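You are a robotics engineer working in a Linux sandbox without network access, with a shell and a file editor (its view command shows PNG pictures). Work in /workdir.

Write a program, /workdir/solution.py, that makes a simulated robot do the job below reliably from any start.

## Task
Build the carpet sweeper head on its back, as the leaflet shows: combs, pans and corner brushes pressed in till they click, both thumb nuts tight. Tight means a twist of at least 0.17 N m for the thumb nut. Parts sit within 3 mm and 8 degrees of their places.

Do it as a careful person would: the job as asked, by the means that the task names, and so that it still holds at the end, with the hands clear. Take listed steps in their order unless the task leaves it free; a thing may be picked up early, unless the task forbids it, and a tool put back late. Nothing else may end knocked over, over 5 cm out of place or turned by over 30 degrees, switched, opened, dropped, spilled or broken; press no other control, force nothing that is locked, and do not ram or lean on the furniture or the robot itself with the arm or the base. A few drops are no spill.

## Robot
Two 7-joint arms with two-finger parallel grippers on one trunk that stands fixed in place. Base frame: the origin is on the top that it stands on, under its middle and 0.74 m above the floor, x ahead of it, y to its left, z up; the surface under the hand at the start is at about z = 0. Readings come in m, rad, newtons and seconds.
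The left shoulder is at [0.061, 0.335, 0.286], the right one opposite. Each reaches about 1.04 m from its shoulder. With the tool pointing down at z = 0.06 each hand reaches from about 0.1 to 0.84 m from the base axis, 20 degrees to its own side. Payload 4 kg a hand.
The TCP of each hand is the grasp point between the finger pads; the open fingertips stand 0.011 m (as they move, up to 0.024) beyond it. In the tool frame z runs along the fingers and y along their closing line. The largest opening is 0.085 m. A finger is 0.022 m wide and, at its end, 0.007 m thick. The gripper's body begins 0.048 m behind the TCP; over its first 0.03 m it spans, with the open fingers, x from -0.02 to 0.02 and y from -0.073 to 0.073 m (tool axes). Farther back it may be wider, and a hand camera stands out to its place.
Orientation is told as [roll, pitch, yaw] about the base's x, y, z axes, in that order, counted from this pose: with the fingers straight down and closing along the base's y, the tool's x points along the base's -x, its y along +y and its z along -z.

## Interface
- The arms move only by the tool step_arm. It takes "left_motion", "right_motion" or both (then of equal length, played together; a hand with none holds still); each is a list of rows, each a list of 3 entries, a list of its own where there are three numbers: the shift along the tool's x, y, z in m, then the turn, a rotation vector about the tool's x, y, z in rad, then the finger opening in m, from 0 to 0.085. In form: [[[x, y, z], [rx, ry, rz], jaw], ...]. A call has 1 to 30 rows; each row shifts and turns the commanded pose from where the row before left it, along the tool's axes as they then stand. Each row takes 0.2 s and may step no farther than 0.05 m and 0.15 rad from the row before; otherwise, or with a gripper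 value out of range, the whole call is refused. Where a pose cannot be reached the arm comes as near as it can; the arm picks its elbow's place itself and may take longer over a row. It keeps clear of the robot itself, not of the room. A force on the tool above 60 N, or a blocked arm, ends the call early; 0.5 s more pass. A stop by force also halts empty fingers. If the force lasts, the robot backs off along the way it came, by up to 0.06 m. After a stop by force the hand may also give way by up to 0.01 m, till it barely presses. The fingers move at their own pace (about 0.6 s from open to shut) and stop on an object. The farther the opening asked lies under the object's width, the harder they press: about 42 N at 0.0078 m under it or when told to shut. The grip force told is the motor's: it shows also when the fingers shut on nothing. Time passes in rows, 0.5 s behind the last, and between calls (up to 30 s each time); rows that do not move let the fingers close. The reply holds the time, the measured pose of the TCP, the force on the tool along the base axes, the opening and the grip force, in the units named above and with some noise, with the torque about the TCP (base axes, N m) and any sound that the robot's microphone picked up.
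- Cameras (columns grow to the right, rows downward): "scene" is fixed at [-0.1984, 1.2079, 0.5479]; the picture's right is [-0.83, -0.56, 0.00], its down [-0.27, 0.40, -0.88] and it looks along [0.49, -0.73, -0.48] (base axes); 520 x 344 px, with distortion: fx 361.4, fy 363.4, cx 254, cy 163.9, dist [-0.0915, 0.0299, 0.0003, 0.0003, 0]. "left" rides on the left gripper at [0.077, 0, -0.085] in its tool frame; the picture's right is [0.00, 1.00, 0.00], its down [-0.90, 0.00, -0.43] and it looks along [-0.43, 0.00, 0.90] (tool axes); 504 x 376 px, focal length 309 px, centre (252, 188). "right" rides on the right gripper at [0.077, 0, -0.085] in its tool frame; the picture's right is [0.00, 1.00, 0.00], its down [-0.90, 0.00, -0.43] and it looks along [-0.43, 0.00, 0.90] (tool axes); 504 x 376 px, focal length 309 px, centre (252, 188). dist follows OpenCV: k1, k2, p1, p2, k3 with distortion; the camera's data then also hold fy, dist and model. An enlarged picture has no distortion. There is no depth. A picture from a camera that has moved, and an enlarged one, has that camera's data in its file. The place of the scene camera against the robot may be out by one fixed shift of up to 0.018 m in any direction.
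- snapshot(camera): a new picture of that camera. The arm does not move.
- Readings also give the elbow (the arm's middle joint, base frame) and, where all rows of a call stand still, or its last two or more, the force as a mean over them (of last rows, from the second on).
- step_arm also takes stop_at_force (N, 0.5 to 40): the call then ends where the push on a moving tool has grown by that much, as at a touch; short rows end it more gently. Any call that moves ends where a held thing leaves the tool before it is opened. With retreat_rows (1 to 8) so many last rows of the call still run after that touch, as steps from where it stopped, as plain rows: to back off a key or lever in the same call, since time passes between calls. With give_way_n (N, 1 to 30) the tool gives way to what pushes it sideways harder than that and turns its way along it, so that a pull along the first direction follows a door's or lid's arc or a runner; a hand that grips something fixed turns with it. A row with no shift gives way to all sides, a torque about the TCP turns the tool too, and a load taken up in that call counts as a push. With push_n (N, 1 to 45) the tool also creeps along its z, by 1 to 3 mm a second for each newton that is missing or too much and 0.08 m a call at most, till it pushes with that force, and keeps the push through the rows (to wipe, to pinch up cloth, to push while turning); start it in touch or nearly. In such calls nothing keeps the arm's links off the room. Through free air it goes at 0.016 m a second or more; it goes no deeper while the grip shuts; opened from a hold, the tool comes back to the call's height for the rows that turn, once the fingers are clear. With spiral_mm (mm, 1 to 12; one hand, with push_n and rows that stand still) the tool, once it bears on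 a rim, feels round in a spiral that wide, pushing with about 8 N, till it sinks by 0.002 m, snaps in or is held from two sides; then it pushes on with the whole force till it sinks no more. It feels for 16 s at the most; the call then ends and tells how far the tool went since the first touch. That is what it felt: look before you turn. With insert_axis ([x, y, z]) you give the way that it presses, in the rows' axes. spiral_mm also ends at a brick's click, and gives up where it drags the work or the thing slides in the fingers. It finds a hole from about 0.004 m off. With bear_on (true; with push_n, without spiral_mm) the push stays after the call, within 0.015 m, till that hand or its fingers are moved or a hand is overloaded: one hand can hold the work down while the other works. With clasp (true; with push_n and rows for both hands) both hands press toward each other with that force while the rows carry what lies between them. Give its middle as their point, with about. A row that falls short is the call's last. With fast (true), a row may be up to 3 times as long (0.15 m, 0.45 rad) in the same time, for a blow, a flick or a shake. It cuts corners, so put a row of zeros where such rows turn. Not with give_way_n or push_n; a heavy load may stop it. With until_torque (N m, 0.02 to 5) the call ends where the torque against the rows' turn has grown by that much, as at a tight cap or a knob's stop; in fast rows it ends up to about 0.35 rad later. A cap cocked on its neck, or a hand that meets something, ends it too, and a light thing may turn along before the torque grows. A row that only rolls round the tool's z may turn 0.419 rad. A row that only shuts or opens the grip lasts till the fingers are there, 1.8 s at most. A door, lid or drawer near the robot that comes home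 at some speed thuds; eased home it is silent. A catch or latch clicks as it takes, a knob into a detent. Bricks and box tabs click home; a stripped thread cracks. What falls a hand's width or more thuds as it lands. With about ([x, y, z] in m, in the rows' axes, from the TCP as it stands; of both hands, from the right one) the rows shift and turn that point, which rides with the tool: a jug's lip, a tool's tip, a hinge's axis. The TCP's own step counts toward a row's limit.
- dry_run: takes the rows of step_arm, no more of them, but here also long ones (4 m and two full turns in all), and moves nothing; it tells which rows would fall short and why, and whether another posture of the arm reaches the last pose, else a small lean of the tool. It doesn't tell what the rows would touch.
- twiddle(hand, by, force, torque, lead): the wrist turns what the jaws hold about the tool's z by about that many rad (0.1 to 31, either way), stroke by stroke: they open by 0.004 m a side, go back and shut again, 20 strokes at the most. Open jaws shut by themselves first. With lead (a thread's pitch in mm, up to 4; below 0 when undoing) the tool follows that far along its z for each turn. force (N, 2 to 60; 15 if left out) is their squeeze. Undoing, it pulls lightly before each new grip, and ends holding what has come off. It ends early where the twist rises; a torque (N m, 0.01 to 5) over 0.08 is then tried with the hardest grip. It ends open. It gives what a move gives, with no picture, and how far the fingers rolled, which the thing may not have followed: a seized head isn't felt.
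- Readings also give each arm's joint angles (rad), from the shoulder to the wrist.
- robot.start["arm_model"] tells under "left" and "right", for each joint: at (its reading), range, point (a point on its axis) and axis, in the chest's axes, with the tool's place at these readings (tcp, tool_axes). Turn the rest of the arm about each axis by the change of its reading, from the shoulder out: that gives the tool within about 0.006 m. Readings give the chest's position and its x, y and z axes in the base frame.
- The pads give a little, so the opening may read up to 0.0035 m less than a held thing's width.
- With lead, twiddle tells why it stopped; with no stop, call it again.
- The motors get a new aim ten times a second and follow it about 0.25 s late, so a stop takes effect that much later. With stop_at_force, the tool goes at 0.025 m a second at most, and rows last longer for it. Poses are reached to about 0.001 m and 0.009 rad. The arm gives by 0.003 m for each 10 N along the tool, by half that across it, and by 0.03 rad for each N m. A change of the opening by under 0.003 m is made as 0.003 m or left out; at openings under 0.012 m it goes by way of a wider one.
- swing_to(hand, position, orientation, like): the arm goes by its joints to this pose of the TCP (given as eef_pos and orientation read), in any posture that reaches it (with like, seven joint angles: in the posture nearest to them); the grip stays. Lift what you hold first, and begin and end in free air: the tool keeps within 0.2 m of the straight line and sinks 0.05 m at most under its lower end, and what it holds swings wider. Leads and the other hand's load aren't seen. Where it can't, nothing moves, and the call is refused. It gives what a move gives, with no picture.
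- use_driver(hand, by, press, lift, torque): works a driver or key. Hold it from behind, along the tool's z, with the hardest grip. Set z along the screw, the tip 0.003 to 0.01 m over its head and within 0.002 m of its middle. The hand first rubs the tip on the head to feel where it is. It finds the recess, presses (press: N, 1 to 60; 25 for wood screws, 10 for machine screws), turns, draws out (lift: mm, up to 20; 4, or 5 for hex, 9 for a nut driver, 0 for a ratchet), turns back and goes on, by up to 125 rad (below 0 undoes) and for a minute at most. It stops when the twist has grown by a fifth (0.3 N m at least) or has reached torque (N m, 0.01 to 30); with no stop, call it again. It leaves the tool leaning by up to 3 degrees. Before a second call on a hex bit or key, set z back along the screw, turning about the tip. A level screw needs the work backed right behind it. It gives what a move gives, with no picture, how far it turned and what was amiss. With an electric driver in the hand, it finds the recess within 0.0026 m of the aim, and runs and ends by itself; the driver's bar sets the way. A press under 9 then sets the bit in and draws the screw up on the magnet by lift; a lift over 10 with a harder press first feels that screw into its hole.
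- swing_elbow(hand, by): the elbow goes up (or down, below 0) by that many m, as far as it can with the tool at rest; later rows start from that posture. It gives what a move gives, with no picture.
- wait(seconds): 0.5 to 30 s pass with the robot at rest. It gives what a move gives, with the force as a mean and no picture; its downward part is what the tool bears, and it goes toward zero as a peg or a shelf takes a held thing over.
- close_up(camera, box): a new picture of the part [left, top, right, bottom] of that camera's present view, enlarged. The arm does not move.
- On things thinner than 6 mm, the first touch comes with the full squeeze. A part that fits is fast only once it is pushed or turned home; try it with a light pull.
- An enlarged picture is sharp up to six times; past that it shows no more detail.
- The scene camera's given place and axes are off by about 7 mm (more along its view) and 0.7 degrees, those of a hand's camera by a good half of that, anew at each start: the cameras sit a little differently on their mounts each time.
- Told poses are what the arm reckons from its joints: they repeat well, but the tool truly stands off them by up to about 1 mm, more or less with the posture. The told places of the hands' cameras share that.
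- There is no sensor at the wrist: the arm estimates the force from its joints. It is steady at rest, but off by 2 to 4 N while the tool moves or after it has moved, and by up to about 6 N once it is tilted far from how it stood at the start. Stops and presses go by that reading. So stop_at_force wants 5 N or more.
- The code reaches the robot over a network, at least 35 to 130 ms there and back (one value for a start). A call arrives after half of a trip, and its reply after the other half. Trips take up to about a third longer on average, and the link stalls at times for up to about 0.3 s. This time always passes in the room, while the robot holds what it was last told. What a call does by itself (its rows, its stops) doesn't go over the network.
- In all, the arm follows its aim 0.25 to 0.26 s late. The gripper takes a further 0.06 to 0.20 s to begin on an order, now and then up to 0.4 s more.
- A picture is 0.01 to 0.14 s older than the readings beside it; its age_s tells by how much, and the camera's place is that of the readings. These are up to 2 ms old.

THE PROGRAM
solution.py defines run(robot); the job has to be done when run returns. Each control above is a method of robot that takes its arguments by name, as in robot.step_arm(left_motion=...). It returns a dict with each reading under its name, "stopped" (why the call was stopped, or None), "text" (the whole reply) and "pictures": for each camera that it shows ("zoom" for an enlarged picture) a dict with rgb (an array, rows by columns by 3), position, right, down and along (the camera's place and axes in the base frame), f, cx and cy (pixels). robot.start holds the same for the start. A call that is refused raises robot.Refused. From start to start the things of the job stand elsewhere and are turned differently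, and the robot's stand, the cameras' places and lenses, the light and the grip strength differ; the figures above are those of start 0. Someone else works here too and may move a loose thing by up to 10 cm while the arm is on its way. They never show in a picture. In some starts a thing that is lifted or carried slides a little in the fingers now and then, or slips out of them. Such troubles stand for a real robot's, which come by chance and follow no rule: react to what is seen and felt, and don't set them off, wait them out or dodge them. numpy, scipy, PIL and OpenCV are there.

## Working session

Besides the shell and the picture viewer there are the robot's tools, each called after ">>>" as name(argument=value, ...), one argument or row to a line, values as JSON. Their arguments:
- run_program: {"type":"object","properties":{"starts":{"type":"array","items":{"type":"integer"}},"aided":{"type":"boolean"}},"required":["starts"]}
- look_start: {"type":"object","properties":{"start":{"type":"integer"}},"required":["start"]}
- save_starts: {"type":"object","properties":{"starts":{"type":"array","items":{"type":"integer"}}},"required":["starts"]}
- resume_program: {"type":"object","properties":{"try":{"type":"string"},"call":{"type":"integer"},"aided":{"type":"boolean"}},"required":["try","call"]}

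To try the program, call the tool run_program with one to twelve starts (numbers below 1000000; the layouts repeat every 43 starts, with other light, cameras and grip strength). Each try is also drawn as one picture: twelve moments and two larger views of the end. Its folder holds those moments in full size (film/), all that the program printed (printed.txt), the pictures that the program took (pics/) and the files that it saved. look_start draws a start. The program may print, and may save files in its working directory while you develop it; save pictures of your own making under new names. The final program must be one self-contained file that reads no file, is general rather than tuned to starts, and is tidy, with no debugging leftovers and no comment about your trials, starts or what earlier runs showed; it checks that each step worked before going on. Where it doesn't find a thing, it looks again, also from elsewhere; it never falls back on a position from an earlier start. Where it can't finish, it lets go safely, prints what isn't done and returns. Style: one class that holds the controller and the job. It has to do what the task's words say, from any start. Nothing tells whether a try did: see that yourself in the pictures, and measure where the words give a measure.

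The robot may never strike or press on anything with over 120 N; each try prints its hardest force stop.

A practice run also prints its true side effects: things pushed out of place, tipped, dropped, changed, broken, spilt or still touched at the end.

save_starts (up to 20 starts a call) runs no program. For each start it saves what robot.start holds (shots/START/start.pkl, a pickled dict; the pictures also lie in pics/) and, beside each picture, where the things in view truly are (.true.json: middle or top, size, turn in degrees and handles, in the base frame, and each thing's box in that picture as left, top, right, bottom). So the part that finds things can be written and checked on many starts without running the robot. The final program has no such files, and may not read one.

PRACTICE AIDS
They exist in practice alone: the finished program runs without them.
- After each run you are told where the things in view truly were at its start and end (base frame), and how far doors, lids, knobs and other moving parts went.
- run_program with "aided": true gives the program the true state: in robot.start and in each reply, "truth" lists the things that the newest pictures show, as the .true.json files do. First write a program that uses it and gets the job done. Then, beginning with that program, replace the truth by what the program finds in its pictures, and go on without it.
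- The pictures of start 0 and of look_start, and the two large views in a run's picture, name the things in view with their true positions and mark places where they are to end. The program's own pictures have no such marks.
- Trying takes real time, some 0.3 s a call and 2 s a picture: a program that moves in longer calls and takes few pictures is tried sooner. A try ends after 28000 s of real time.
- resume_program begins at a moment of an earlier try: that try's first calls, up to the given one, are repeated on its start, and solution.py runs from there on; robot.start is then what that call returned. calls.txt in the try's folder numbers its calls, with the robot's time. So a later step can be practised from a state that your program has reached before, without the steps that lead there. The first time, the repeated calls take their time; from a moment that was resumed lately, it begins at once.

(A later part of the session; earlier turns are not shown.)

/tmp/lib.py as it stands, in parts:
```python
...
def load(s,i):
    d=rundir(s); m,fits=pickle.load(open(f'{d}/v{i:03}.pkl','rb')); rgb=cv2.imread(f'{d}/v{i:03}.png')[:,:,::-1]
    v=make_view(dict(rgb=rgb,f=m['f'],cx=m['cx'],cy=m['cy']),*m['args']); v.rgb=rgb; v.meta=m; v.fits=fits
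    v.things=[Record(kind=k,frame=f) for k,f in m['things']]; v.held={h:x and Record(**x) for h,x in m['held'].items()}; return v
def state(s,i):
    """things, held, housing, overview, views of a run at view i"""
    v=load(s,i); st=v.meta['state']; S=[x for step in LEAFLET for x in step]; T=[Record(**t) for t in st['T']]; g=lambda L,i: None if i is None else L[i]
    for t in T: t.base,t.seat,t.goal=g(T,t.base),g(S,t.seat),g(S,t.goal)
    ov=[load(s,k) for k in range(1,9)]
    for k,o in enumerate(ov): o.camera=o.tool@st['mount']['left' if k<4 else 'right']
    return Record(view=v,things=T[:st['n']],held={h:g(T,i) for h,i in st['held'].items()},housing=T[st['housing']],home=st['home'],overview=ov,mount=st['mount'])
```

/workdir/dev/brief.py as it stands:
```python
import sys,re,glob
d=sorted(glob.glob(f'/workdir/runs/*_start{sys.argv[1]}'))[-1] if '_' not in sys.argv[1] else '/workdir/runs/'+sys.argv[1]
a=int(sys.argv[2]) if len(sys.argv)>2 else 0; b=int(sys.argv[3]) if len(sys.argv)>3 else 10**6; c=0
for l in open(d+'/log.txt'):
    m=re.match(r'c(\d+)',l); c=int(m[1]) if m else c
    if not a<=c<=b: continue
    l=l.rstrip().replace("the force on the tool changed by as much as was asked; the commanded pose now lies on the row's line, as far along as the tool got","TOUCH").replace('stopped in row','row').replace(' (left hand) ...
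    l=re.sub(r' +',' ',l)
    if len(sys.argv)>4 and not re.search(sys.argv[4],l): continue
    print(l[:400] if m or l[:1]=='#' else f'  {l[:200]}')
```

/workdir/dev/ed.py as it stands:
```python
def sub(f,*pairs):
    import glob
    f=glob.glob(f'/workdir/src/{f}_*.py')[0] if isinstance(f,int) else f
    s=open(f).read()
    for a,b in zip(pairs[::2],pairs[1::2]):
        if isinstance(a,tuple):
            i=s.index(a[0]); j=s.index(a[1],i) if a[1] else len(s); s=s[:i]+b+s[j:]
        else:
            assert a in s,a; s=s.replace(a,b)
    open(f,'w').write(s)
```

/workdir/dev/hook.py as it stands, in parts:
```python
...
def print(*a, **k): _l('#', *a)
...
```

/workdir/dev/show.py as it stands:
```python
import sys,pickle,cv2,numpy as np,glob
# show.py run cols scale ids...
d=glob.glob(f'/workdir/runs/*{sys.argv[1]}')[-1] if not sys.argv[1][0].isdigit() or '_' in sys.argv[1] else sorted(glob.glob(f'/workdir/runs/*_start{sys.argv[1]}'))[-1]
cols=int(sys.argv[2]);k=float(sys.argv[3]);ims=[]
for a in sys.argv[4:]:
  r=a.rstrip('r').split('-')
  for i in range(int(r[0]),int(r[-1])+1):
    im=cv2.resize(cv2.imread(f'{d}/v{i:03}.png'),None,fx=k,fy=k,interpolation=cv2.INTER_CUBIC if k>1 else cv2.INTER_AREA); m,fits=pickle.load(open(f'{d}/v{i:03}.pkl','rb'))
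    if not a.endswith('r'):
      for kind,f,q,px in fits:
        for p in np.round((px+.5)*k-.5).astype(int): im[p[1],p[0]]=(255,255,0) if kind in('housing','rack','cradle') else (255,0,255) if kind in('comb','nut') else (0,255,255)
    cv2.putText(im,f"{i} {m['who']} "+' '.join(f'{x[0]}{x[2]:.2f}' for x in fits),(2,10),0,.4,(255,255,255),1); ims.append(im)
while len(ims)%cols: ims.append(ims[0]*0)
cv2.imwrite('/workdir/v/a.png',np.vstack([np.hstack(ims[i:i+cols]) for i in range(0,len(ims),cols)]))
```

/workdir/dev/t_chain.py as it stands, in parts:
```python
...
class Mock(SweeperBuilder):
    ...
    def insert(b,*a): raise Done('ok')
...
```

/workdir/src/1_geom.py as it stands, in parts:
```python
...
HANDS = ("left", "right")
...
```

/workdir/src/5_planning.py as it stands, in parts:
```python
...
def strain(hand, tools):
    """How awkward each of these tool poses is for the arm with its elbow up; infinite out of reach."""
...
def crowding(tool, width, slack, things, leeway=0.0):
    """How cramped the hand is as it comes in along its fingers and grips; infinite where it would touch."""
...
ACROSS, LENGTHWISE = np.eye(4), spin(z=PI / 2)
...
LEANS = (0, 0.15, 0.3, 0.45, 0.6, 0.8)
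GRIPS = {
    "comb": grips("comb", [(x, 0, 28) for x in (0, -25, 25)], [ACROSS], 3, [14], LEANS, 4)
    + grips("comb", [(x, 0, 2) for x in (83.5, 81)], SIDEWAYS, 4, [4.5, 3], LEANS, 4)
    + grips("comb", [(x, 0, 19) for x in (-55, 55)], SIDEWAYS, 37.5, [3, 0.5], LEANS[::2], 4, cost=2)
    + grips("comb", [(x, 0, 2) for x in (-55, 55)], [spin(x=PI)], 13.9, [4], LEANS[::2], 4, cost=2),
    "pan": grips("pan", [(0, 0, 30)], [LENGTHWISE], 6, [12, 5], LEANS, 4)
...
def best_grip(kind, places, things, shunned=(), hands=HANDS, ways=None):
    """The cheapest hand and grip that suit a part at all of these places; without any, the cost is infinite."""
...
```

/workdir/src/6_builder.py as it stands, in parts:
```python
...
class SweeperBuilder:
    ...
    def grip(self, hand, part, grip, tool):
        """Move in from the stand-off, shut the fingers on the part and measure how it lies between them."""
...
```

View /workdir/v/a.png

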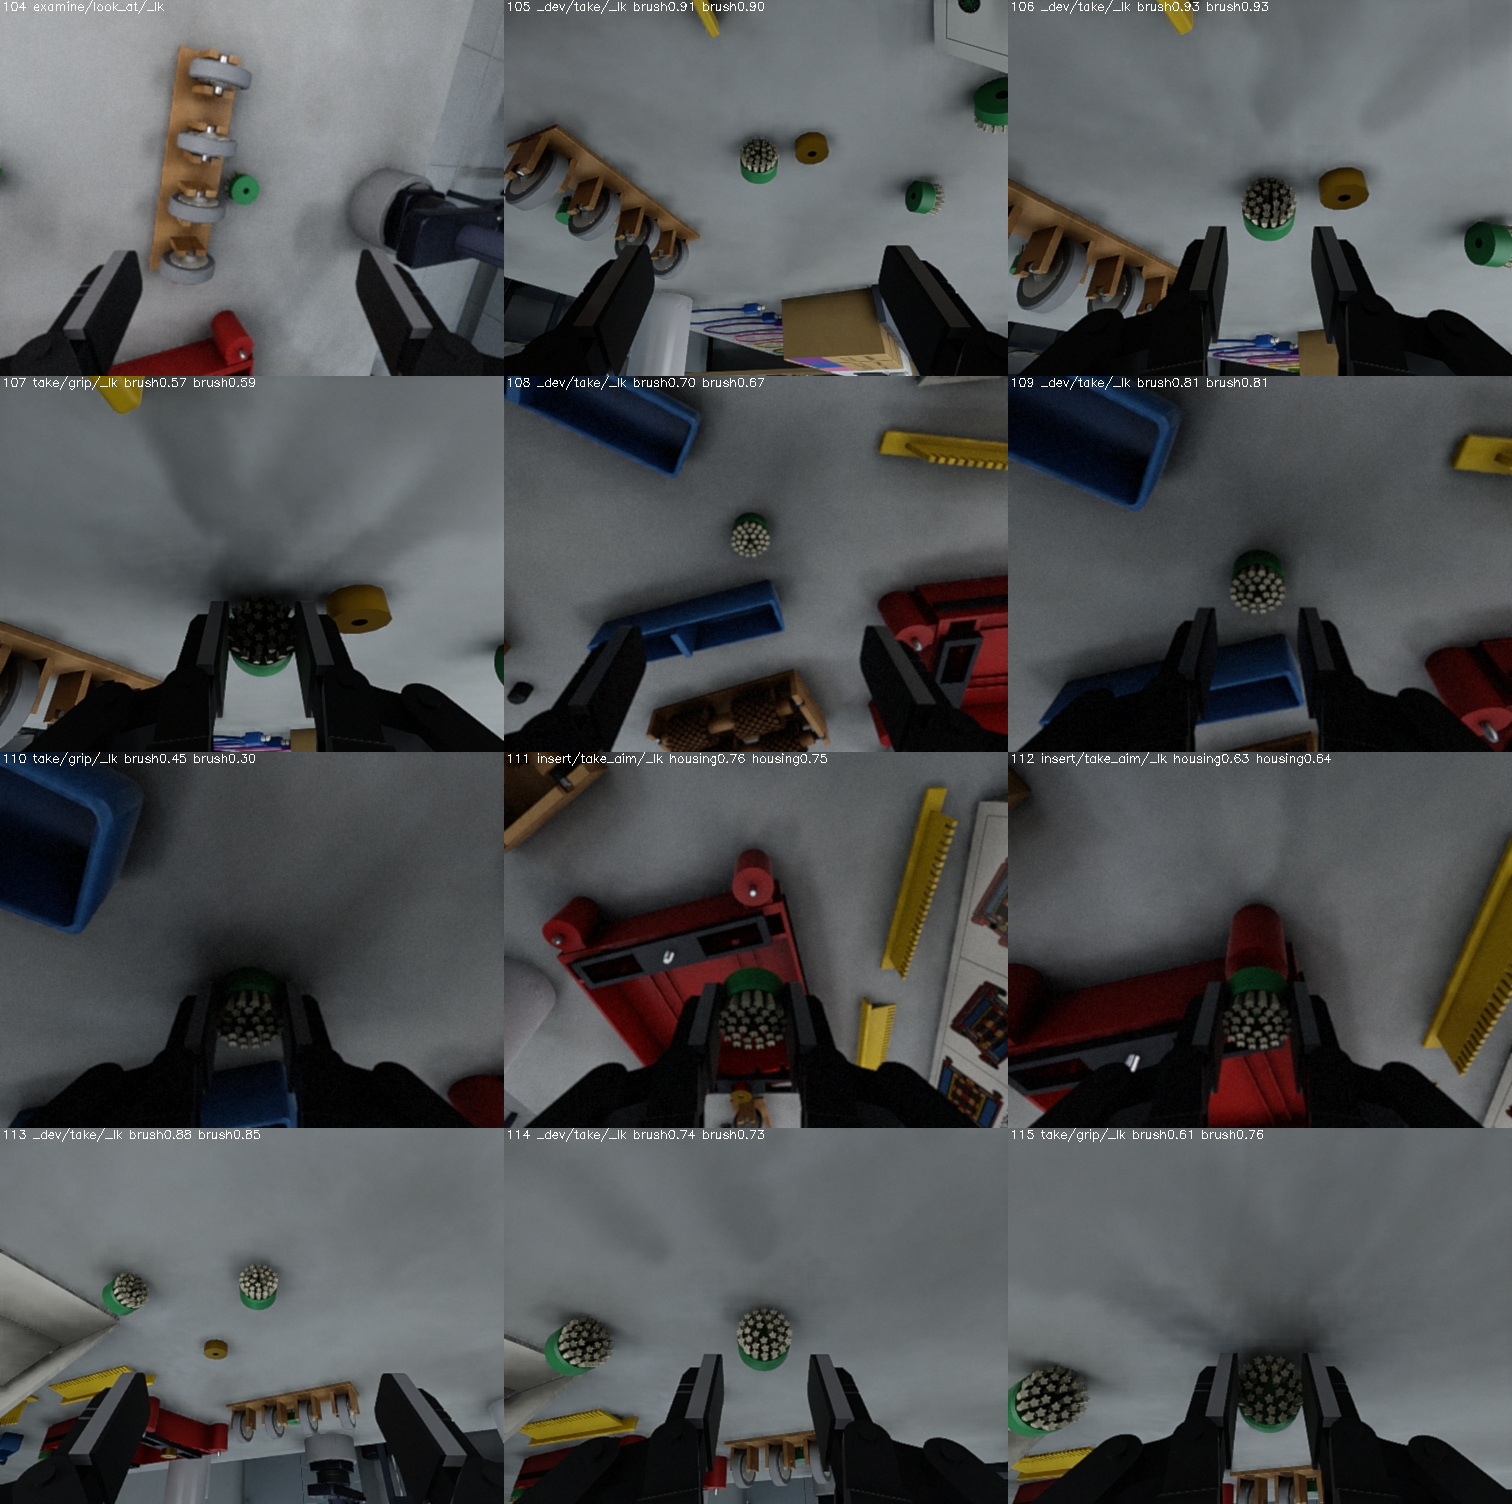

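```bash
cd /workdir; python3 dev/brief.py 035_start8 840 1010 '#|stop|TOUCH|snap|LOWER|miss' | cut -c1-260 | head -70; python3 dev/show.py 035_start8 3 1 116-127
```

```text
# EXAM brush views 102 [206. -26. 25.] -> [206. -24. 10.] q0.98
# FOUND brush v101-104 table zrow [ 0. -0. -1.] None
c892 t1949 l lower/touch_down/feel n10 [350. 408.7 73. ] F [-1.0, -0.1, 0.9] o27.2 g44 row 10: TOUCH
c898 t1957 l lower/press/bear n4 [350. 409.4 71.6] F [-2.53, -0.34, 31.99] o27.2 g44 heard: snap
# lower brush True [-0.8 -0.6 -1.5]
c921 t2004 r set_down/touch_down/feel n8 [445.7 498.2 31.2] F [3.2, -3.8, -1.2] o26.8 g43 row 8: TOUCH
c949 t2054 l lower/touch_down/feel n10 [362.1 135.5 77.8] F [0.0, 0.6, 0.0] o27.6 g44 row 6: TOUCH
# lower brush False [ 0.3 -0.1 8.2]
c961 t2067 l lower/touch_down/feel n10 [362.1 135.5 77.5] F [0.7, 1.3, 1.0] o27.6 g44 row 6: TOUCH
# lower brush False [0.9 0.5 8.6]
c972 t2079 l lower/touch_down/feel n10 [362.6 135.4 77.7] F [-2.1, 0.4, 1.5] o27.6 g44 row 6: TOUCH
# lower brush False [0. 0.2 8.6]
c984 t2091 l lower/touch_down/feel n10 [361.7 137.6 79.6] F [-0.8, -0.5, 0.8] o27.6 g44 row 4: TOUCH
# lower brush False [ 0.1 -0.4 10.5]
c997 t2105 l lower/touch_down/feel n10 [360.3 135.8 79.6] F [0.8, 1.8, 0.9] o27.6 g44 row 5: TOUCH
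# lower brush False [-0.2 -0.1 10.7]
c1008 t2116 l lower/touch_down/feel n10 [363.9 137.4 79.6] F [-1.8, -1.1, 2.6] o27.6 g44 row 5: TOUCH
# lower brush False [-0.5 0.2 10.7]
# Trouble: the brush does not go into its seat.
```

View /workdir/v/a.png

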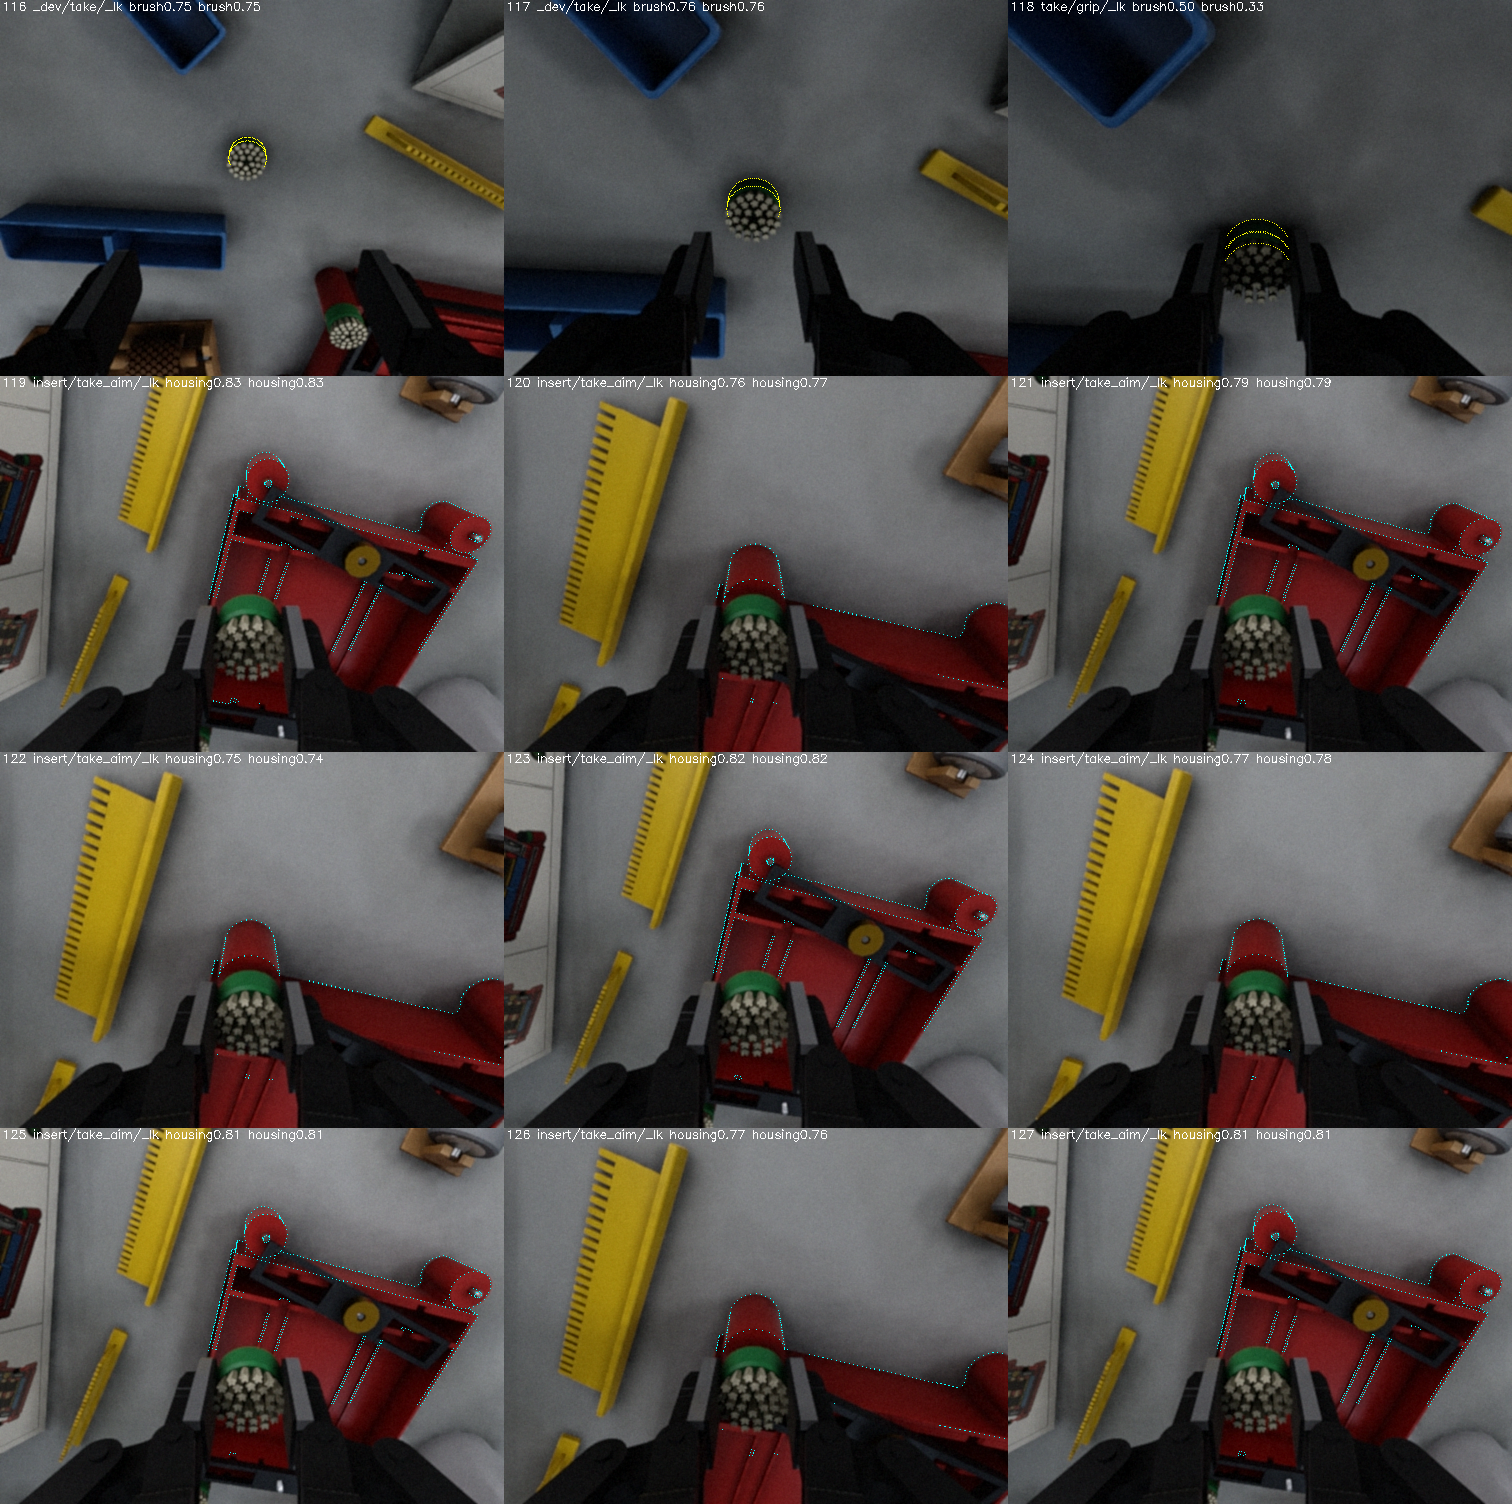

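```bash
cd /workdir; cat > /tmp/g.py <<'E'
import glob,pickle
for d in sorted(glob.glob('/workdir/runs/034_*')):
    fs=sorted(glob.glob(d+'/v*.pkl'))
    for f in fs[::-1]:
        m,_=pickle.load(open(f,'rb')); T=m['truth']
        h=[t for t in T if 'ousing' in t['name']]; g=[t for t in T if 'guard' in t['name']]
        if h and g:
            print(d[-8:],f[-8:-4],[round((t['yaw']-h[0]['yaw']+90)%180-90,1) for t in g]); break
E
python3 /tmp/g.py; for s in 6 8 9 11 13; do python3 dev/brief.py 035_start$s 0 100000 'shut' | grep -B1 'shut on the housing' | cut -c1-160 | head -6; done; grep -h "take/grip/shut" runs/034_*/log.txt | grep -v " o[1-9][0-9]\." | cut -c1-120 | awk '{print $(NF-1)}' | sort | uniq -c | head -40
```

```text
_start31 v126 [0.0, 1.0]
_start32 v121 [1.0, 1.0]
_start33 v115 [0.0, 0.0]
_start34 v129 [0.0, 0.0]
_start35 v108 [1.0, 0.0]
_start36 v405 [1.0, 0.0]
_start37 v118 [-1.0, 1.0]
_start39 v125 [0.0, 0.0]
_start44 v113 [0.0, 0.0]
_start51 v134 [0.0, 0.0]
_start56 v118 [1.0, 0.0]
_start81 v139 [0.0, 0.0]
c908 t1879 l grip/shut/set_jaw n2 [432.1 263.5 57.2] F [2.65, -2.15, -0.66] o6.5 g52
# Trouble: the fingers did not shut on the housing.
c928 t1944 r grip/shut/set_jaw n2 [431.3 267.3 57.8] F [0.37, -1.63, 0.26] o6.5 g52
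# Trouble: the fingers did not shut on the housing.
c943 t2006 l grip/shut/set_jaw n2 [429.4 214.7 55.6] F [1.07, -0.85, -0.16] o6.5 g53
# Trouble: the fingers did not shut on the housing.
c98 t192 r grip/shut/set_jaw n2 [373. 281. 57.2] F [0.85, -3.13, 0.0] o6.5 g44
# Trouble: the fingers did not shut on the housing.
c113 t226 l grip/shut/set_jaw n2 [372.1 276.7 58. ] F [0.24, -1.1, -0.1] o6.5 g43
# Trouble: the fingers did not shut on the housing.
c128 t260 r grip/shut/set_jaw n2 [374.5 229.2 55.9] F [-0.22, -1.58, -1.86] o6.5 g44
# Trouble: the fingers did not shut on the housing.
c625 t1261 r grip/shut/set_jaw n2 [416.1 235.3 55.8] F [0.94, 2.02, 0.1] o6.3 g46
# Trouble: the fingers did not shut on the housing.
c639 t1323 l grip/shut/set_jaw n2 [415.2 234.7 55.7] F [1.53, -1.43, -2.74] o6.3 g46
# Trouble: the fingers did not shut on the housing.
c899 t1901 r grip/shut/set_jaw n2 [344.2 126.1 56. ] F [0.31, 2.7, 0.3] o6.5 g55
# Trouble: the fingers did not shut on the housing.
c911 t1947 r grip/shut/set_jaw n2 [153.2 92.9 56. ] F [0.05, 1.66, 0.19] o6.5 g55
# Trouble: the fingers did not shut on the housing.
c925 t2008 l grip/shut/set_jaw n2 [344.9 125.4 55.9] F [1.8, -0.22, 0.62] o6.5 g55
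# Trouble: the fingers did not shut on the housing.
c124 t230 l grip/shut/set_jaw n2 [326.9 541.2 56.4] F [0.8, -2.33, 0.7] o6.4 g56
# Trouble: the fingers did not shut on the housing.
c136 t250 l grip/shut/set_jaw n2 [134.6 570.5 57.9] F [-0.56, -1.61, 0.46] o6.4 g57
# Trouble: the fingers did not shut on the housing.
c152 t275 l grip/shut/set_jaw n2 [335. 588.7 56.2] F [-0.16, -2.76, -0.12] o6.4 g56
# Trouble: the fingers did not shut on the housing.
```

```bash
cd /workdir; grep -h "drag" runs/034_*/log.txt | grep -E "shut|drag/go|take/grip" | cut -c1-140 | head -30; python3 dev/brief.py 035_start8 85 100 | cut -c1-200; python3 dev/show.py 035_start8 2 1.5 20-23
```

```text
c85 t171 l take/park/travel n28 [187.7 707.8 419.7] F [-0.2, 0.1, -1.5] o85.1 g0
c87 t177 r drag/take/travel n30 [467. 60.5 390. ] F [0.7, -1.4, -2.3] o85.1 g0
c88 t180 r drag/take/travel n11 [376.5 260.7 170.2] F [0.7, -1.4, -1.2] o85.1 g0
c89 view 21 drag/take/_lk
   fit housing mask q0.93 [-2.8 -0.7 0.1] [-0. 0. 0.]
   fit housing q0.80 [0.4 0.3 0.2] [ 0. 0. -0.2]
   fit housing mask q0.93 [-2.8 -0.7 0.1] [-0. 0. 0.]
   fit housing q0.80 [0.4 0.4 0.2] [ 0. 0. -0.2]
c91 t183 r drag/take/stand_off n5 [373.2 270.7 97.5] F [0.88, -0.35, -1.03] o12.7 g0
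c92 view 22 drag/take/_lk
   fit housing mask q0.98 [-0.1 -0. -0. ] [-0. -0. 0.1]
   fit housing q0.92 [0. 3.7 0.6] [-0. 0.1 -0.1]
   fit housing mask q0.98 [-0.1 -0. -0. ] [-0. -0. 0.1]
   fit housing q0.92 [0. 3.7 0.7] [-0. 0.1 -0.1]
c93 t185 r take/grip/settle n2 [373.1 275. 97.6] F [0.7, -1.4, -3.3] o12.7 g0
c94 t187 r take/grip/feel n9 [372.6 280.3 56.7] F [1.4, -2.5, -1.0] o12.7 g0
c95 t188 r take/grip/settle n2 [372.5 281.2 58.1] F [-1.1, -1.0, -2.0] o12.7 g0
c96 t189 r take/grip/settle n2 [373. 280.9 58.1] F [1.1, -2.4, -1.7] o12.7 g0
c97 t190 r take/grip/settle n2 [372.8 281. 57. ] F [1.2, -2.3, -0.4] o12.7 g0
c98 t192 r grip/shut/set_jaw n2 [373. 281. 57.2] F [0.85, -3.13, 0.0] o6.5 g44
# Trouble: the fingers did not shut on the housing.
c99 t193 r _dev/withdraw/set_jaw n2 [372.3 280.6 57.1] F [1.59, -3.5, -0.52] o12.7 g0
c100 t195 r _dev/withdraw n4 [373.6 273.8 102.2] F [1.6, -1.8, -1.1] o12.7 g0
```

View /workdir/v/a.png

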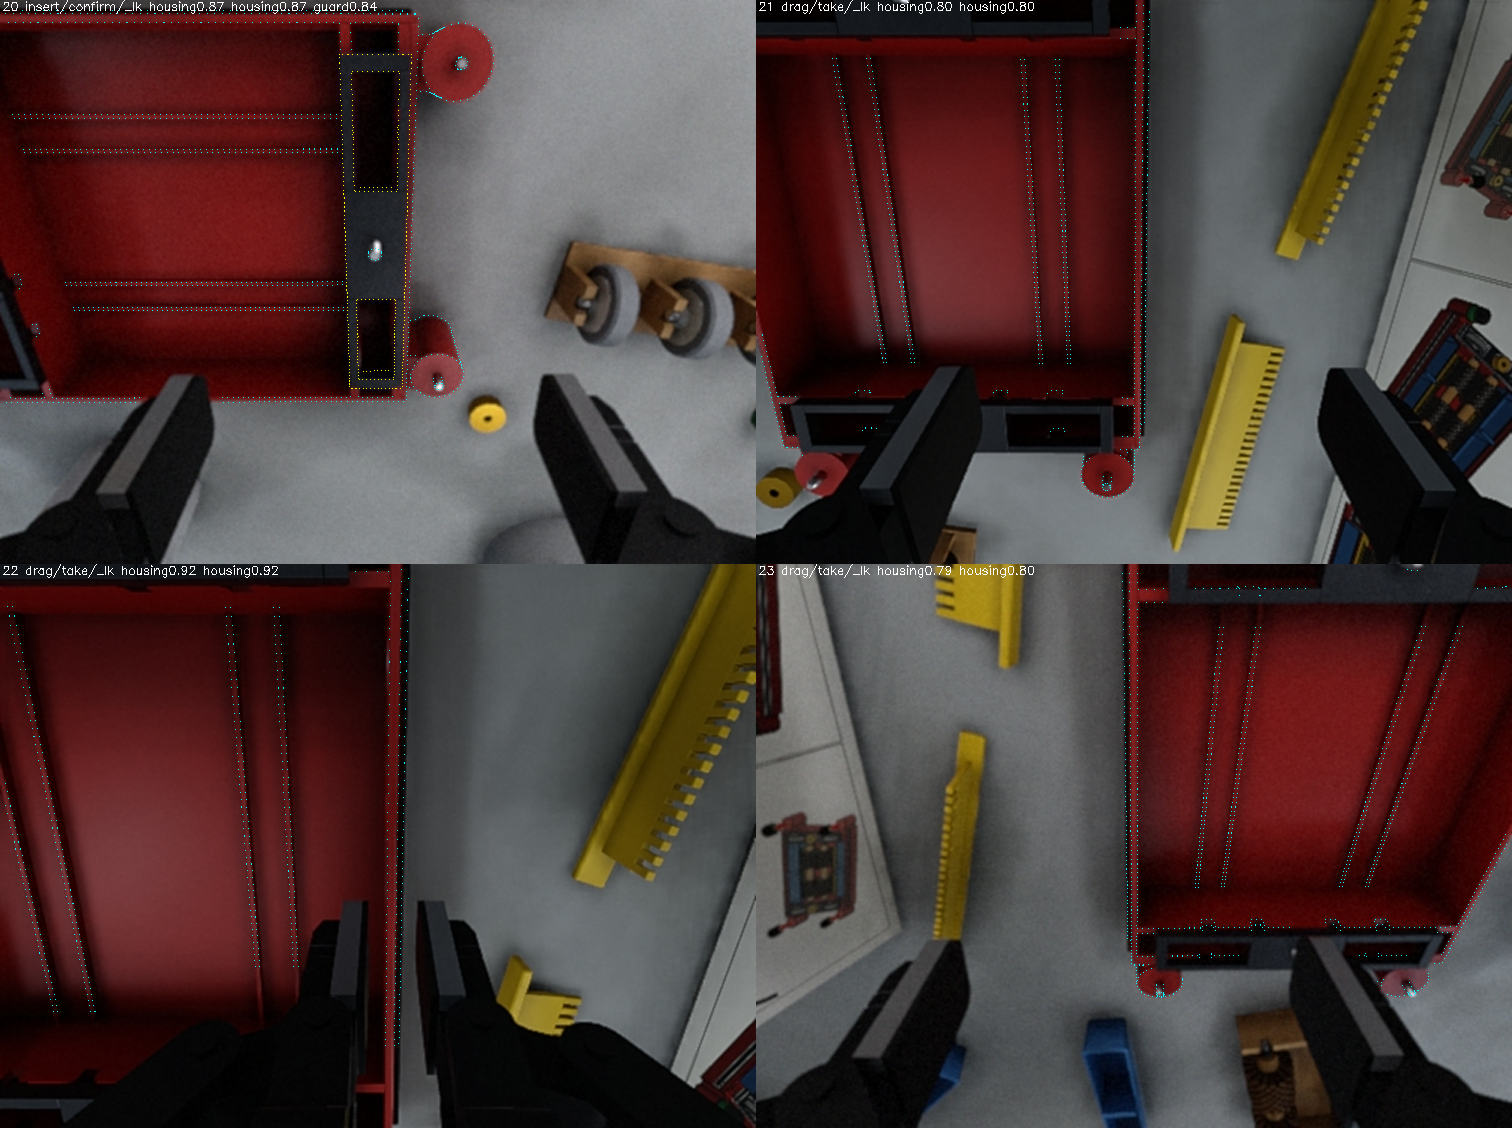

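```bash
cd /workdir; for d in runs/034_*; do awk '/drag/{f=1} f&&/shut/{print FILENAME, $0; f=0}' $d/log.txt | cut -c1-150; done; grep -n "def shut" -A4 /tmp/src_034/6_builder.py; grep -n '"housing": grips' -A3 /tmp/src_034/5_planning.py; python3 dev/trs.py 035 2 | fold -w 220 | head -30
```

```text
runs/034_start32/log.txt c470 t717 l grip/shut/set_jaw n2 [338.5 598.4  62.9] F [-0.82, -0.4, 1.83] o3.2 g41 
runs/034_start32/log.txt c492 t754 l grip/shut/set_jaw n2 [381.4 138.6  26.5] F [-0.39, -0.33, 1.27] o24.8 g44 
runs/034_start51/log.txt c508 t803 r grip/shut/set_jaw n2 [375.5 228.8  62. ] F [-0.4, 0.75, 0.18] o3.2 g50 
runs/034_start51/log.txt c545 t860 r grip/shut/set_jaw n2 [165.7 142.3  26.2] F [-0.2, 0.37, 1.05] o24.5 g54 
runs/034_start51/log.txt c715 t1244 r grip/shut/set_jaw n2 [394.2 235.8  62.4] F [-0.56, -0.17, 0.48] o3.2 g50 
runs/034_start51/log.txt c735 t1282 l grip/shut/set_jaw n2 [436.3 -45.2  26.4] F [0.61, -1.01, 0.18] o24.8 g54 
runs/034_start56/log.txt c431 t643 l grip/shut/set_jaw n2 [329.7 589.9  62.5] F [0.33, -0.42, 0.52] o3.1 g43 
runs/034_start56/log.txt c448 t673 l grip/shut/set_jaw n2 [392.8   9.8  26.8] F [1.16, -1.03, 0.58] o23.3 g47 
runs/034_start56/log.txt c881 t1596 l grip/shut/set_jaw n2 [364.5 608.4  61.6] F [-0.57, -0.42, -1.1] o3.1 g43 
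runs/034_start81/log.txt c522 t760 l grip/shut/set_jaw n2 [203.1 657.1  62.3] F [0.69, 0.13, -0.04] o3.2 g47 
runs/034_start81/log.txt c545 t801 l grip/shut/set_jaw n2 [251.1  29.4  26. ] F [-0.81, -1.18, 1.6] o24.3 g51 
runs/034_start81/log.txt c1012 t1797 l grip/shut/set_jaw n2 [230.2 708.2  62.8] F [-1.69, -0.51, 0.55] o3.2 g47 
431:    def shut(self, hand, grip, kind):
432-        self.set_jaw(hand, 0)
433-        if abs(self.opening(hand) - grip.width) > min(0.004, 0.6 * grip.width):
434-            raise Trouble(f"the fingers did not shut on the {kind}")
435-
187:    "housing": grips("housing", [(x, s * 96.4, 42) for x in (0, -50, 50) for s in BOTH],
188-                     [ACROSS], 3.2, [10, 4], LEANS, 4)
189-    + grips("housing", [(135, s * 80, 38) for s in BOTH], [ACROSS, spin(z=PI)], 29.7, [8], LEANS, 3, cost=2),
190-    "brush": grips("brush", [(0, 0, 6)], [ACROSS], 27.8, [3.5], LEANS + (1.05,), 3)
== 035_start2
 ok ok
nut way29/31 v23: F[v24-27 table 1.00 e0 z5]
nut way10/19 v30: F[v31-34 table 1.00 e0 z5] ok | v39 c399 nut spins freely, as it does when upside down | v57 c538 nut gets no nearer to its seat+++ | v111 c965 GIVEUP nut | v129 c1093 nut gets no nearer to its seat++++
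++ | v237 c1958 GIVEUP nut
brush way9/11 v240: F[v241-244 table -1.00 ?]
brush way13/13 v247: F[v248-251 table -1.00 ?]
brush way0/11 v254: F[v255-258 table 1.00 ?] ok
brush way7/13 v266: F[v267-270 table 1.00 ?] ok ok | v292 c2261 brush is out of reach F[v293-296 table 1.00 ?]+ F[v297-325 table 1.00 ?]++ | v392 c2678 brush was not found F[v393-423 table 1.00 ?] | v423 c2827 brush is o
ut of reach NOTF[v424-455 table 1.00 ?] | v455 c2960 brush was not found | v455 c2960 GIVEUP brush
```

```bash
cd /workdir; python3 - <<'E'
import sys; sys.path.insert(0,'dev')
from ed import sub
sub(5,'[ACROSS], 3.2, [10, 4], LEANS, 4)','[ACROSS], 3.2, [4], LEANS, 4)')
E
python3 dev/brief.py 035_start2 395 700 '#|view|shut|touch_down' | cut -c1-190 | head -70; python3 dev/show.py 035_start2 4 .75 40-51
```

```text
# Trouble: the nut spins freely, as it does when upside down.
c407 view 40 _dev/take/_lk
c410 view 41 _dev/take/_lk
c412 t909 l grip/shut/set_jaw n2 [289.1 138.9 79.5] F [-1.91, 0.35, -2.35] o24.8 g43
c413 view 42 take/grip/_lk
c419 t925 l _deliver/set_down/touch_down n3 [377.6 460.9 37.9] F [-2.2, -0.44, -1.16] o24.8 g43
c420 t928 l set_down/touch_down/feel n8 [377.9 461.1 27.6] F [-1.3, 0.3, 5.3] o24.8 g43
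c428 view 43 _dev/take/_lk
c431 view 44 _dev/take/_lk
c438 t964 r grip/shut/set_jaw n2 [376.7 452.6 28.7] F [0.54, 0.01, 0.94] o24.8 g43
c439 view 45 take/grip/_lk
c445 t977 r _deliver/set_down/touch_down n3 [377.2 451.8 39.1] F [-0.25, -0.94, 0.47] o24.8 g43
c446 t979 r set_down/touch_down/feel n8 [377.6 452.4 28.8] F [-1.4, -0.6, 4.7] o24.8 g43
c454 view 46 _dev/take/_lk
c457 view 47 _dev/take/_lk
c459 t1010 l grip/shut/set_jaw n2 [378.8 461. 27.3] F [-0.77, -2.31, -0.05] o23.2 g42
c460 view 48 take/grip/_lk
c465 t1019 l _deliver/set_down/touch_down n3 [377.5 460.4 37. ] F [-2.9, -1.71, -1.65] o23.2 g43
c466 t1021 l set_down/touch_down/feel n8 [377.5 461.5 27.2] F [-1.8, 0.0, -1.1] o23.2 g43 row 8: TOUCH
c467 t1023 l set_down/touch_down/bear n4 [377.5 461.5 27.2] F [-2.33, 0.05, 1.27] o23.2 g42
c472 view 49 _dev/take/_lk
c475 view 50 _dev/take/_lk
c480 t1046 l grip/shut/set_jaw n2 [376.9 459.9 27.9] F [-2.59, -0.6, -1.65] o23.2 g42
c481 view 51 take/grip/_lk
c487 t1059 l _deliver/set_down/touch_down n3 [378.2 459.7 38.5] F [-2.15, -0.81, -1.72] o23.2 g43
c488 t1062 l set_down/touch_down/feel n8 [378. 459.6 28. ] F [-1.0, -0.1, -0.6] o23.2 g43 row 8: TOUCH
c489 t1063 l set_down/touch_down/bear n4 [378. 459.5 28. ] F [-1.34, -0.43, 1.55] o23.2 g43
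c497 view 52 _dev/take/_lk
c500 view 53 _dev/take/_lk
c507 t1098 r grip/shut/set_jaw n2 [376.8 454.4 29.8] F [-1.39, -1.05, 0.34] o23.2 g42
c508 view 54 take/grip/_lk
c513 t1110 r _deliver/set_down/touch_down n3 [382.1 424.7 39.9] F [-1.26, -0.32, 0.55] o23.2 g43
c514 t1112 r set_down/touch_down/feel n8 [382.5 425.3 30.1] F [-0.8, -1.2, 4.6] o23.2 g42
c522 view 55 _dev/take/_lk
c525 view 56 _dev/take/_lk
c528 t1145 l grip/shut/set_jaw n2 [385.6 430.4 27.2] F [-2.01, -0.98, -0.58] o24.8 g43
c529 view 57 take/grip/_lk
c534 t1156 l _deliver/set_down/touch_down n3 [377.7 459.2 37.9] F [-0.05, -1.85, -0.72] o24.8 g43
c535 t1159 l set_down/touch_down/feel n8 [378. 459.7 27.2] F [-1.4, -1.3, -1.2] o24.8 g43 row 8: TOUCH
c536 t1160 l set_down/touch_down/bear n4 [378. 459.7 27.2] F [-1.84, -1.56, 1.31] o24.8 g43
# Trouble: the nut gets no nearer to its seat.
c545 view 58 _dev/take/_lk
c548 view 59 _dev/take/_lk
c554 t1199 r grip/shut/set_jaw n2 [375.8 454.2 29. ] F [-1.68, -1.1, 0.93] o23.2 g43
c555 view 60 take/grip/_lk
c560 t1212 r _deliver/set_down/touch_down n3 [379.8 430.5 39.7] F [-0.33, 0.07, 0.22] o23.2 g43
c561 t1214 r set_down/touch_down/feel n8 [379.8 431.2 29.1] F [-1.7, 0.3, 3.1] o23.2 g42
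c569 view 61 _dev/take/_lk
c572 view 62 _dev/take/_lk
c578 t1250 l grip/shut/set_jaw n2 [383.6 436.9 28.2] F [-1.73, 0.06, -2.94] o24.8 g42
c579 view 63 take/grip/_lk
c584 t1261 l _deliver/set_down/touch_down n3 [377.2 460.3 37.1] F [-0.94, -1.34, -1.51] o24.8 g42
c585 t1263 l set_down/touch_down/feel n8 [377.6 459.9 28.1] F [-0.2, 1.0, -0.7] o24.8 g42 row 8: TOUCH
c586 t1265 l set_down/touch_down/bear n4 [377.6 460.1 28.1] F [0.07, -0.59, 1.74] o24.8 g43
c594 view 64 _dev/take/_lk
c597 view 65 _dev/take/_lk
c602 t1299 r grip/shut/set_jaw n2 [375.6 453.9 28.6] F [-1.52, -1.03, -0.57] o24.8 g43
c603 view 66 take/grip/_lk
c608 t1311 r _deliver/set_down/touch_down n3 [381.7 424.5 38.9] F [-0.94, -0.59, 0.96] o24.8 g43
c609 t1313 r set_down/touch_down/feel n8 [382. 424.8 28.8] F [-2.2, -1.3, 5.6] o24.8 g43
c617 view 67 _dev/take/_lk
c620 view 68 _dev/take/_lk
c624 t1345 l grip/shut/set_jaw n2 [386. 429.8 28. ] F [0.29, 0.29, -0.24] o24.8 g43
c625 view 69 take/grip/_lk
c630 t1356 l _deliver/set_down/touch_down n3 [378.1 460.5 38.1] F [-1.04, -1.39, -1.03] o24.8 g43
c631 t1358 l set_down/touch_down/feel n8 [378.2 460.1 27.9] F [-0.5, -0.2, -0.7] o24.8 g42 row 8: TOUCH
c632 t1360 l set_down/touch_down/bear n4 [378.3 460.1 27.9] F [-0.59, -0.33, 1.74] o24.8 g43
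c640 view 70 _dev/take/_lk
c643 view 71 _dev/take/_lk
c646 t1393 r grip/shut/set_jaw n2 [375.6 453.4 28.5] F [-2.33, 0.38, 0.98] o24.8 g43
```

View /workdir/v/a.png

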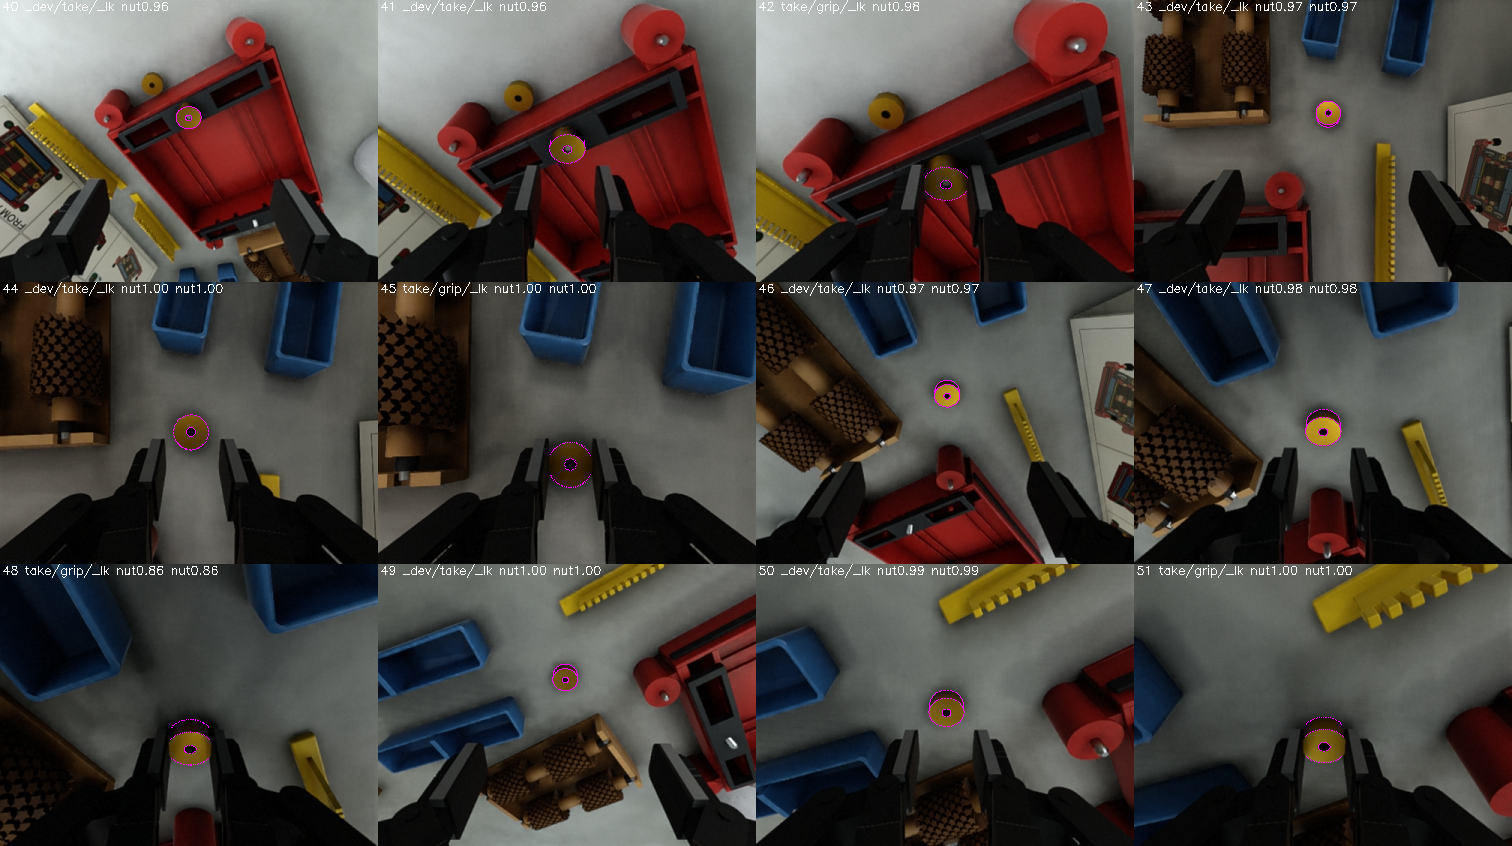

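```bash
cd /workdir; cat > /tmp/p.py <<'E'
import sys; sys.path.insert(0,'/workdir/dev')
from lib import *
for run,vi in (('035_start2',43),('035_start2',46),('035_start2',55)):
    st=state(run,vi)
    for part in [t for t in st.things if t.kind=='nut' and not t.seat]:
        oth=[t for t in st.things if t is not part and not t.lost]
        print(vi,part.frame[:3,3]*1e3,part.frame[2,2])
        for lo,hi in ((0,4),(4,8),(8,9),(9,20)):
            for h in HANDS:
                p=best_grip('nut',[part.frame],oth,(),[h],[g for g in GRIPS['nut'] if lo<=g.cost<hi])
                if p.cost<np.inf:
                    T=p.frames[0]@p.grip.tool
                    print('  ',lo,h,round(p.cost,2),round(p.grip.cost,2),'strain',round(float(strain(h,T)),2),'crowd',round(crowding(T,p.grip.width,p.grip.slack,oth),2))
E
OMP_NUM_THREADS=1 python3 /tmp/p.py; cat dev/t_chain.py
```

```text
43 [322.71 112.2    0.  ] 1.0
43 [377.18 458.55  10.5 ] -1.0
   4 left 18.06 5.0 strain 6.52 crowd 1.53
   8 left 8.05 8.0 strain 0.03 crowd 0.0
   8 right 9.88 8.0 strain 0.47 crowd 0.92
   9 left 9.43 9.07 strain 0.35 crowd 0.0
46 [322.71 112.2    0.  ] 1.0
46 [377.18 458.55  10.5 ] -1.0
   4 left 18.06 5.0 strain 6.52 crowd 1.53
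   8 left 8.05 8.0 strain 0.03 crowd 0.0
   8 right 9.88 8.0 strain 0.47 crowd 0.92
   9 left 9.43 9.07 strain 0.35 crowd 0.0
55 [322.71 112.2    0.  ] 1.0
55 [384.12 429.58  10.5 ] -1.0
   4 left 17.34 5.0 strain 6.43 crowd 1.05
   8 left 8.1 8.0 strain 0.03 crowd 0.05
   8 right 9.17 8.0 strain 0.26 crowd 0.62
   9 left 9.46 9.07 strain 0.39 crowd 0.0
# t_chain.py kind seed n [runs] : planner-level chain from a random resting place to the seat
exec(open('/workdir/dev/lib.py').read()); exec(open('/workdir/src/6_builder.py').read())
from collections import Counter
class Done(Exception): pass
class Mock(SweeperBuilder):
    def park(b,hand): pass
    def go(b,*a,**k): pass
    def tool(b,hand): return np.eye(4)
    def make_room(b,cost_of):
        if cost_of.func is taking_cost: raise Done('drag?')
        return False
    def lose(b,part,how=''): raise Done('STUCK '+how)
    def take(b,part,plan):
        b.log+=f' {plan.hand[0]}{np.degrees(np.arccos(-plan.grip.tool[2,2])):.0f}/{plan.grip.cost:.0f}'
        tumbled=part.kind not in ('wheel','roller') and (part.propped or part.frame[2,2]<.9)
        b.hold(plan.hand,part,plan.grip); part.regrip=tumbled or plan.grip.cost>=2
    def hold(b,hand,part,grip):
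        b.things=[t for t in b.things if t is not part]; b.held=dict.fromkeys(HANDS); b.held[hand]=part; part.tool_part,part.width,part.slack=inv(grip.tool),grip.width,grip.slack; part.regrip=part.propped=False
    def set_down(b,hand,frame):
        f=laid_flat(b.held[hand].kind,frame); b.give_up_hold(hand,f); b.log+=f' >{f[2,2]:.0f}'
    def hand_over(b,giver,m): b.log+=' meet'; b.hold(OTHER[giver],b.held[giver],m.grip)
    def insert(b,*a): raise Done('ok')
kind=sys.argv[1]; rng=np.random.default_rng(int(sys.argv[2])); C=Counter(); only=os.environ.get('TILT')
for d in sorted(glob.glob(f'/workdir/runs/{sys.argv[4] if len(sys.argv)>4 else "034"}_*')):
    run=os.path.basename(d)
    for i in range(9,len(glob.glob(d+'/v*.pkl'))):
        m,fits=pickle.load(open(f'{d}/v{i:03}.pkl','rb'))
        if fits and fits[-1][0]==kind: break
    else: continue
    S=state(run,i); T=[t for t in S.things if not t.lost]; H=S.housing
    P=[t for t in T if t.kind==kind and not t.seat]; step=[s for s in LEAFLET if s[0].kind==kind][0]
    for n in range(int(sys.argv[3])):
        p=P[rng.integers(len(P))]; O=[t for t in T if t is not p]
        a=p.frame[:2,3]+rng.random()*(H.frame[:2,3]-p.frame[:2,3])+rng.normal(size=2)*.04
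        tilt=float(only) if only else rng.choice({'nut':[0,PI/2,PI],'brush':[0,PI/2,PI],'comb':[0,1.728],'pan':[0,1.65,PI],'guard':[0,PI/2]}.get(kind,[0])); yaw=rng.uniform(-PI,PI); rest=resting(kind,tilt) if kind!='wheel' else TIPPED_RESTS['wheel'][0]
        F=lambda a:pose((*a,0),(0,0,yaw))@rest; cl=lambda a:clearance(apply(F(a),SKINS[kind]),O,table=False).min()
        if cl(a)<0 or (np.abs(apply(inv(H.frame),[*a,0])[:2])<(.118,.098)).all(): continue
        way=np.array([-np.sin(yaw),np.cos(yaw)]) if abs(tilt-PI/2)>.3 else np.array([np.cos(yaw),np.sin(yaw)])
        for k in range(int(rng.exponential(80 if kind in('nut','brush','roller','wheel') else 10))):
            if cl(a+way*.001)<0: break
            a=a+way*.001
        part=new_thing(kind,F(a)); near=min(O,key=lambda t:clearance(apply(part.frame,SKINS[kind]),[t],table=False).min()); touch=near.kind if cl(a)<.02 else 'free'
        b=Mock(Record(start=None)); b.things=O+[part]; b.housing,b.home,b.overview,b.log=H,S.home,S.overview,''; b.loose=lambda k:[part] if any(t is part for t in b.things) else []
        v=b.vacant(step); ok=[s for s in v if seating_cost([s],H.frame,O)<np.inf] or v; t0=time.time()
        try: b.fill_a_seat([ok[rng.integers(len(ok))]])
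        except (Done,Trouble) as e: res=str(e)
        print(run[4:],round(tilt,1),touch,a.round(2),b.log,res,f'{time.time()-t0:.0f}s',flush=True); C[(round(float(tilt),1),res)]+=1
for k in sorted(C): print(k,C[k])
```

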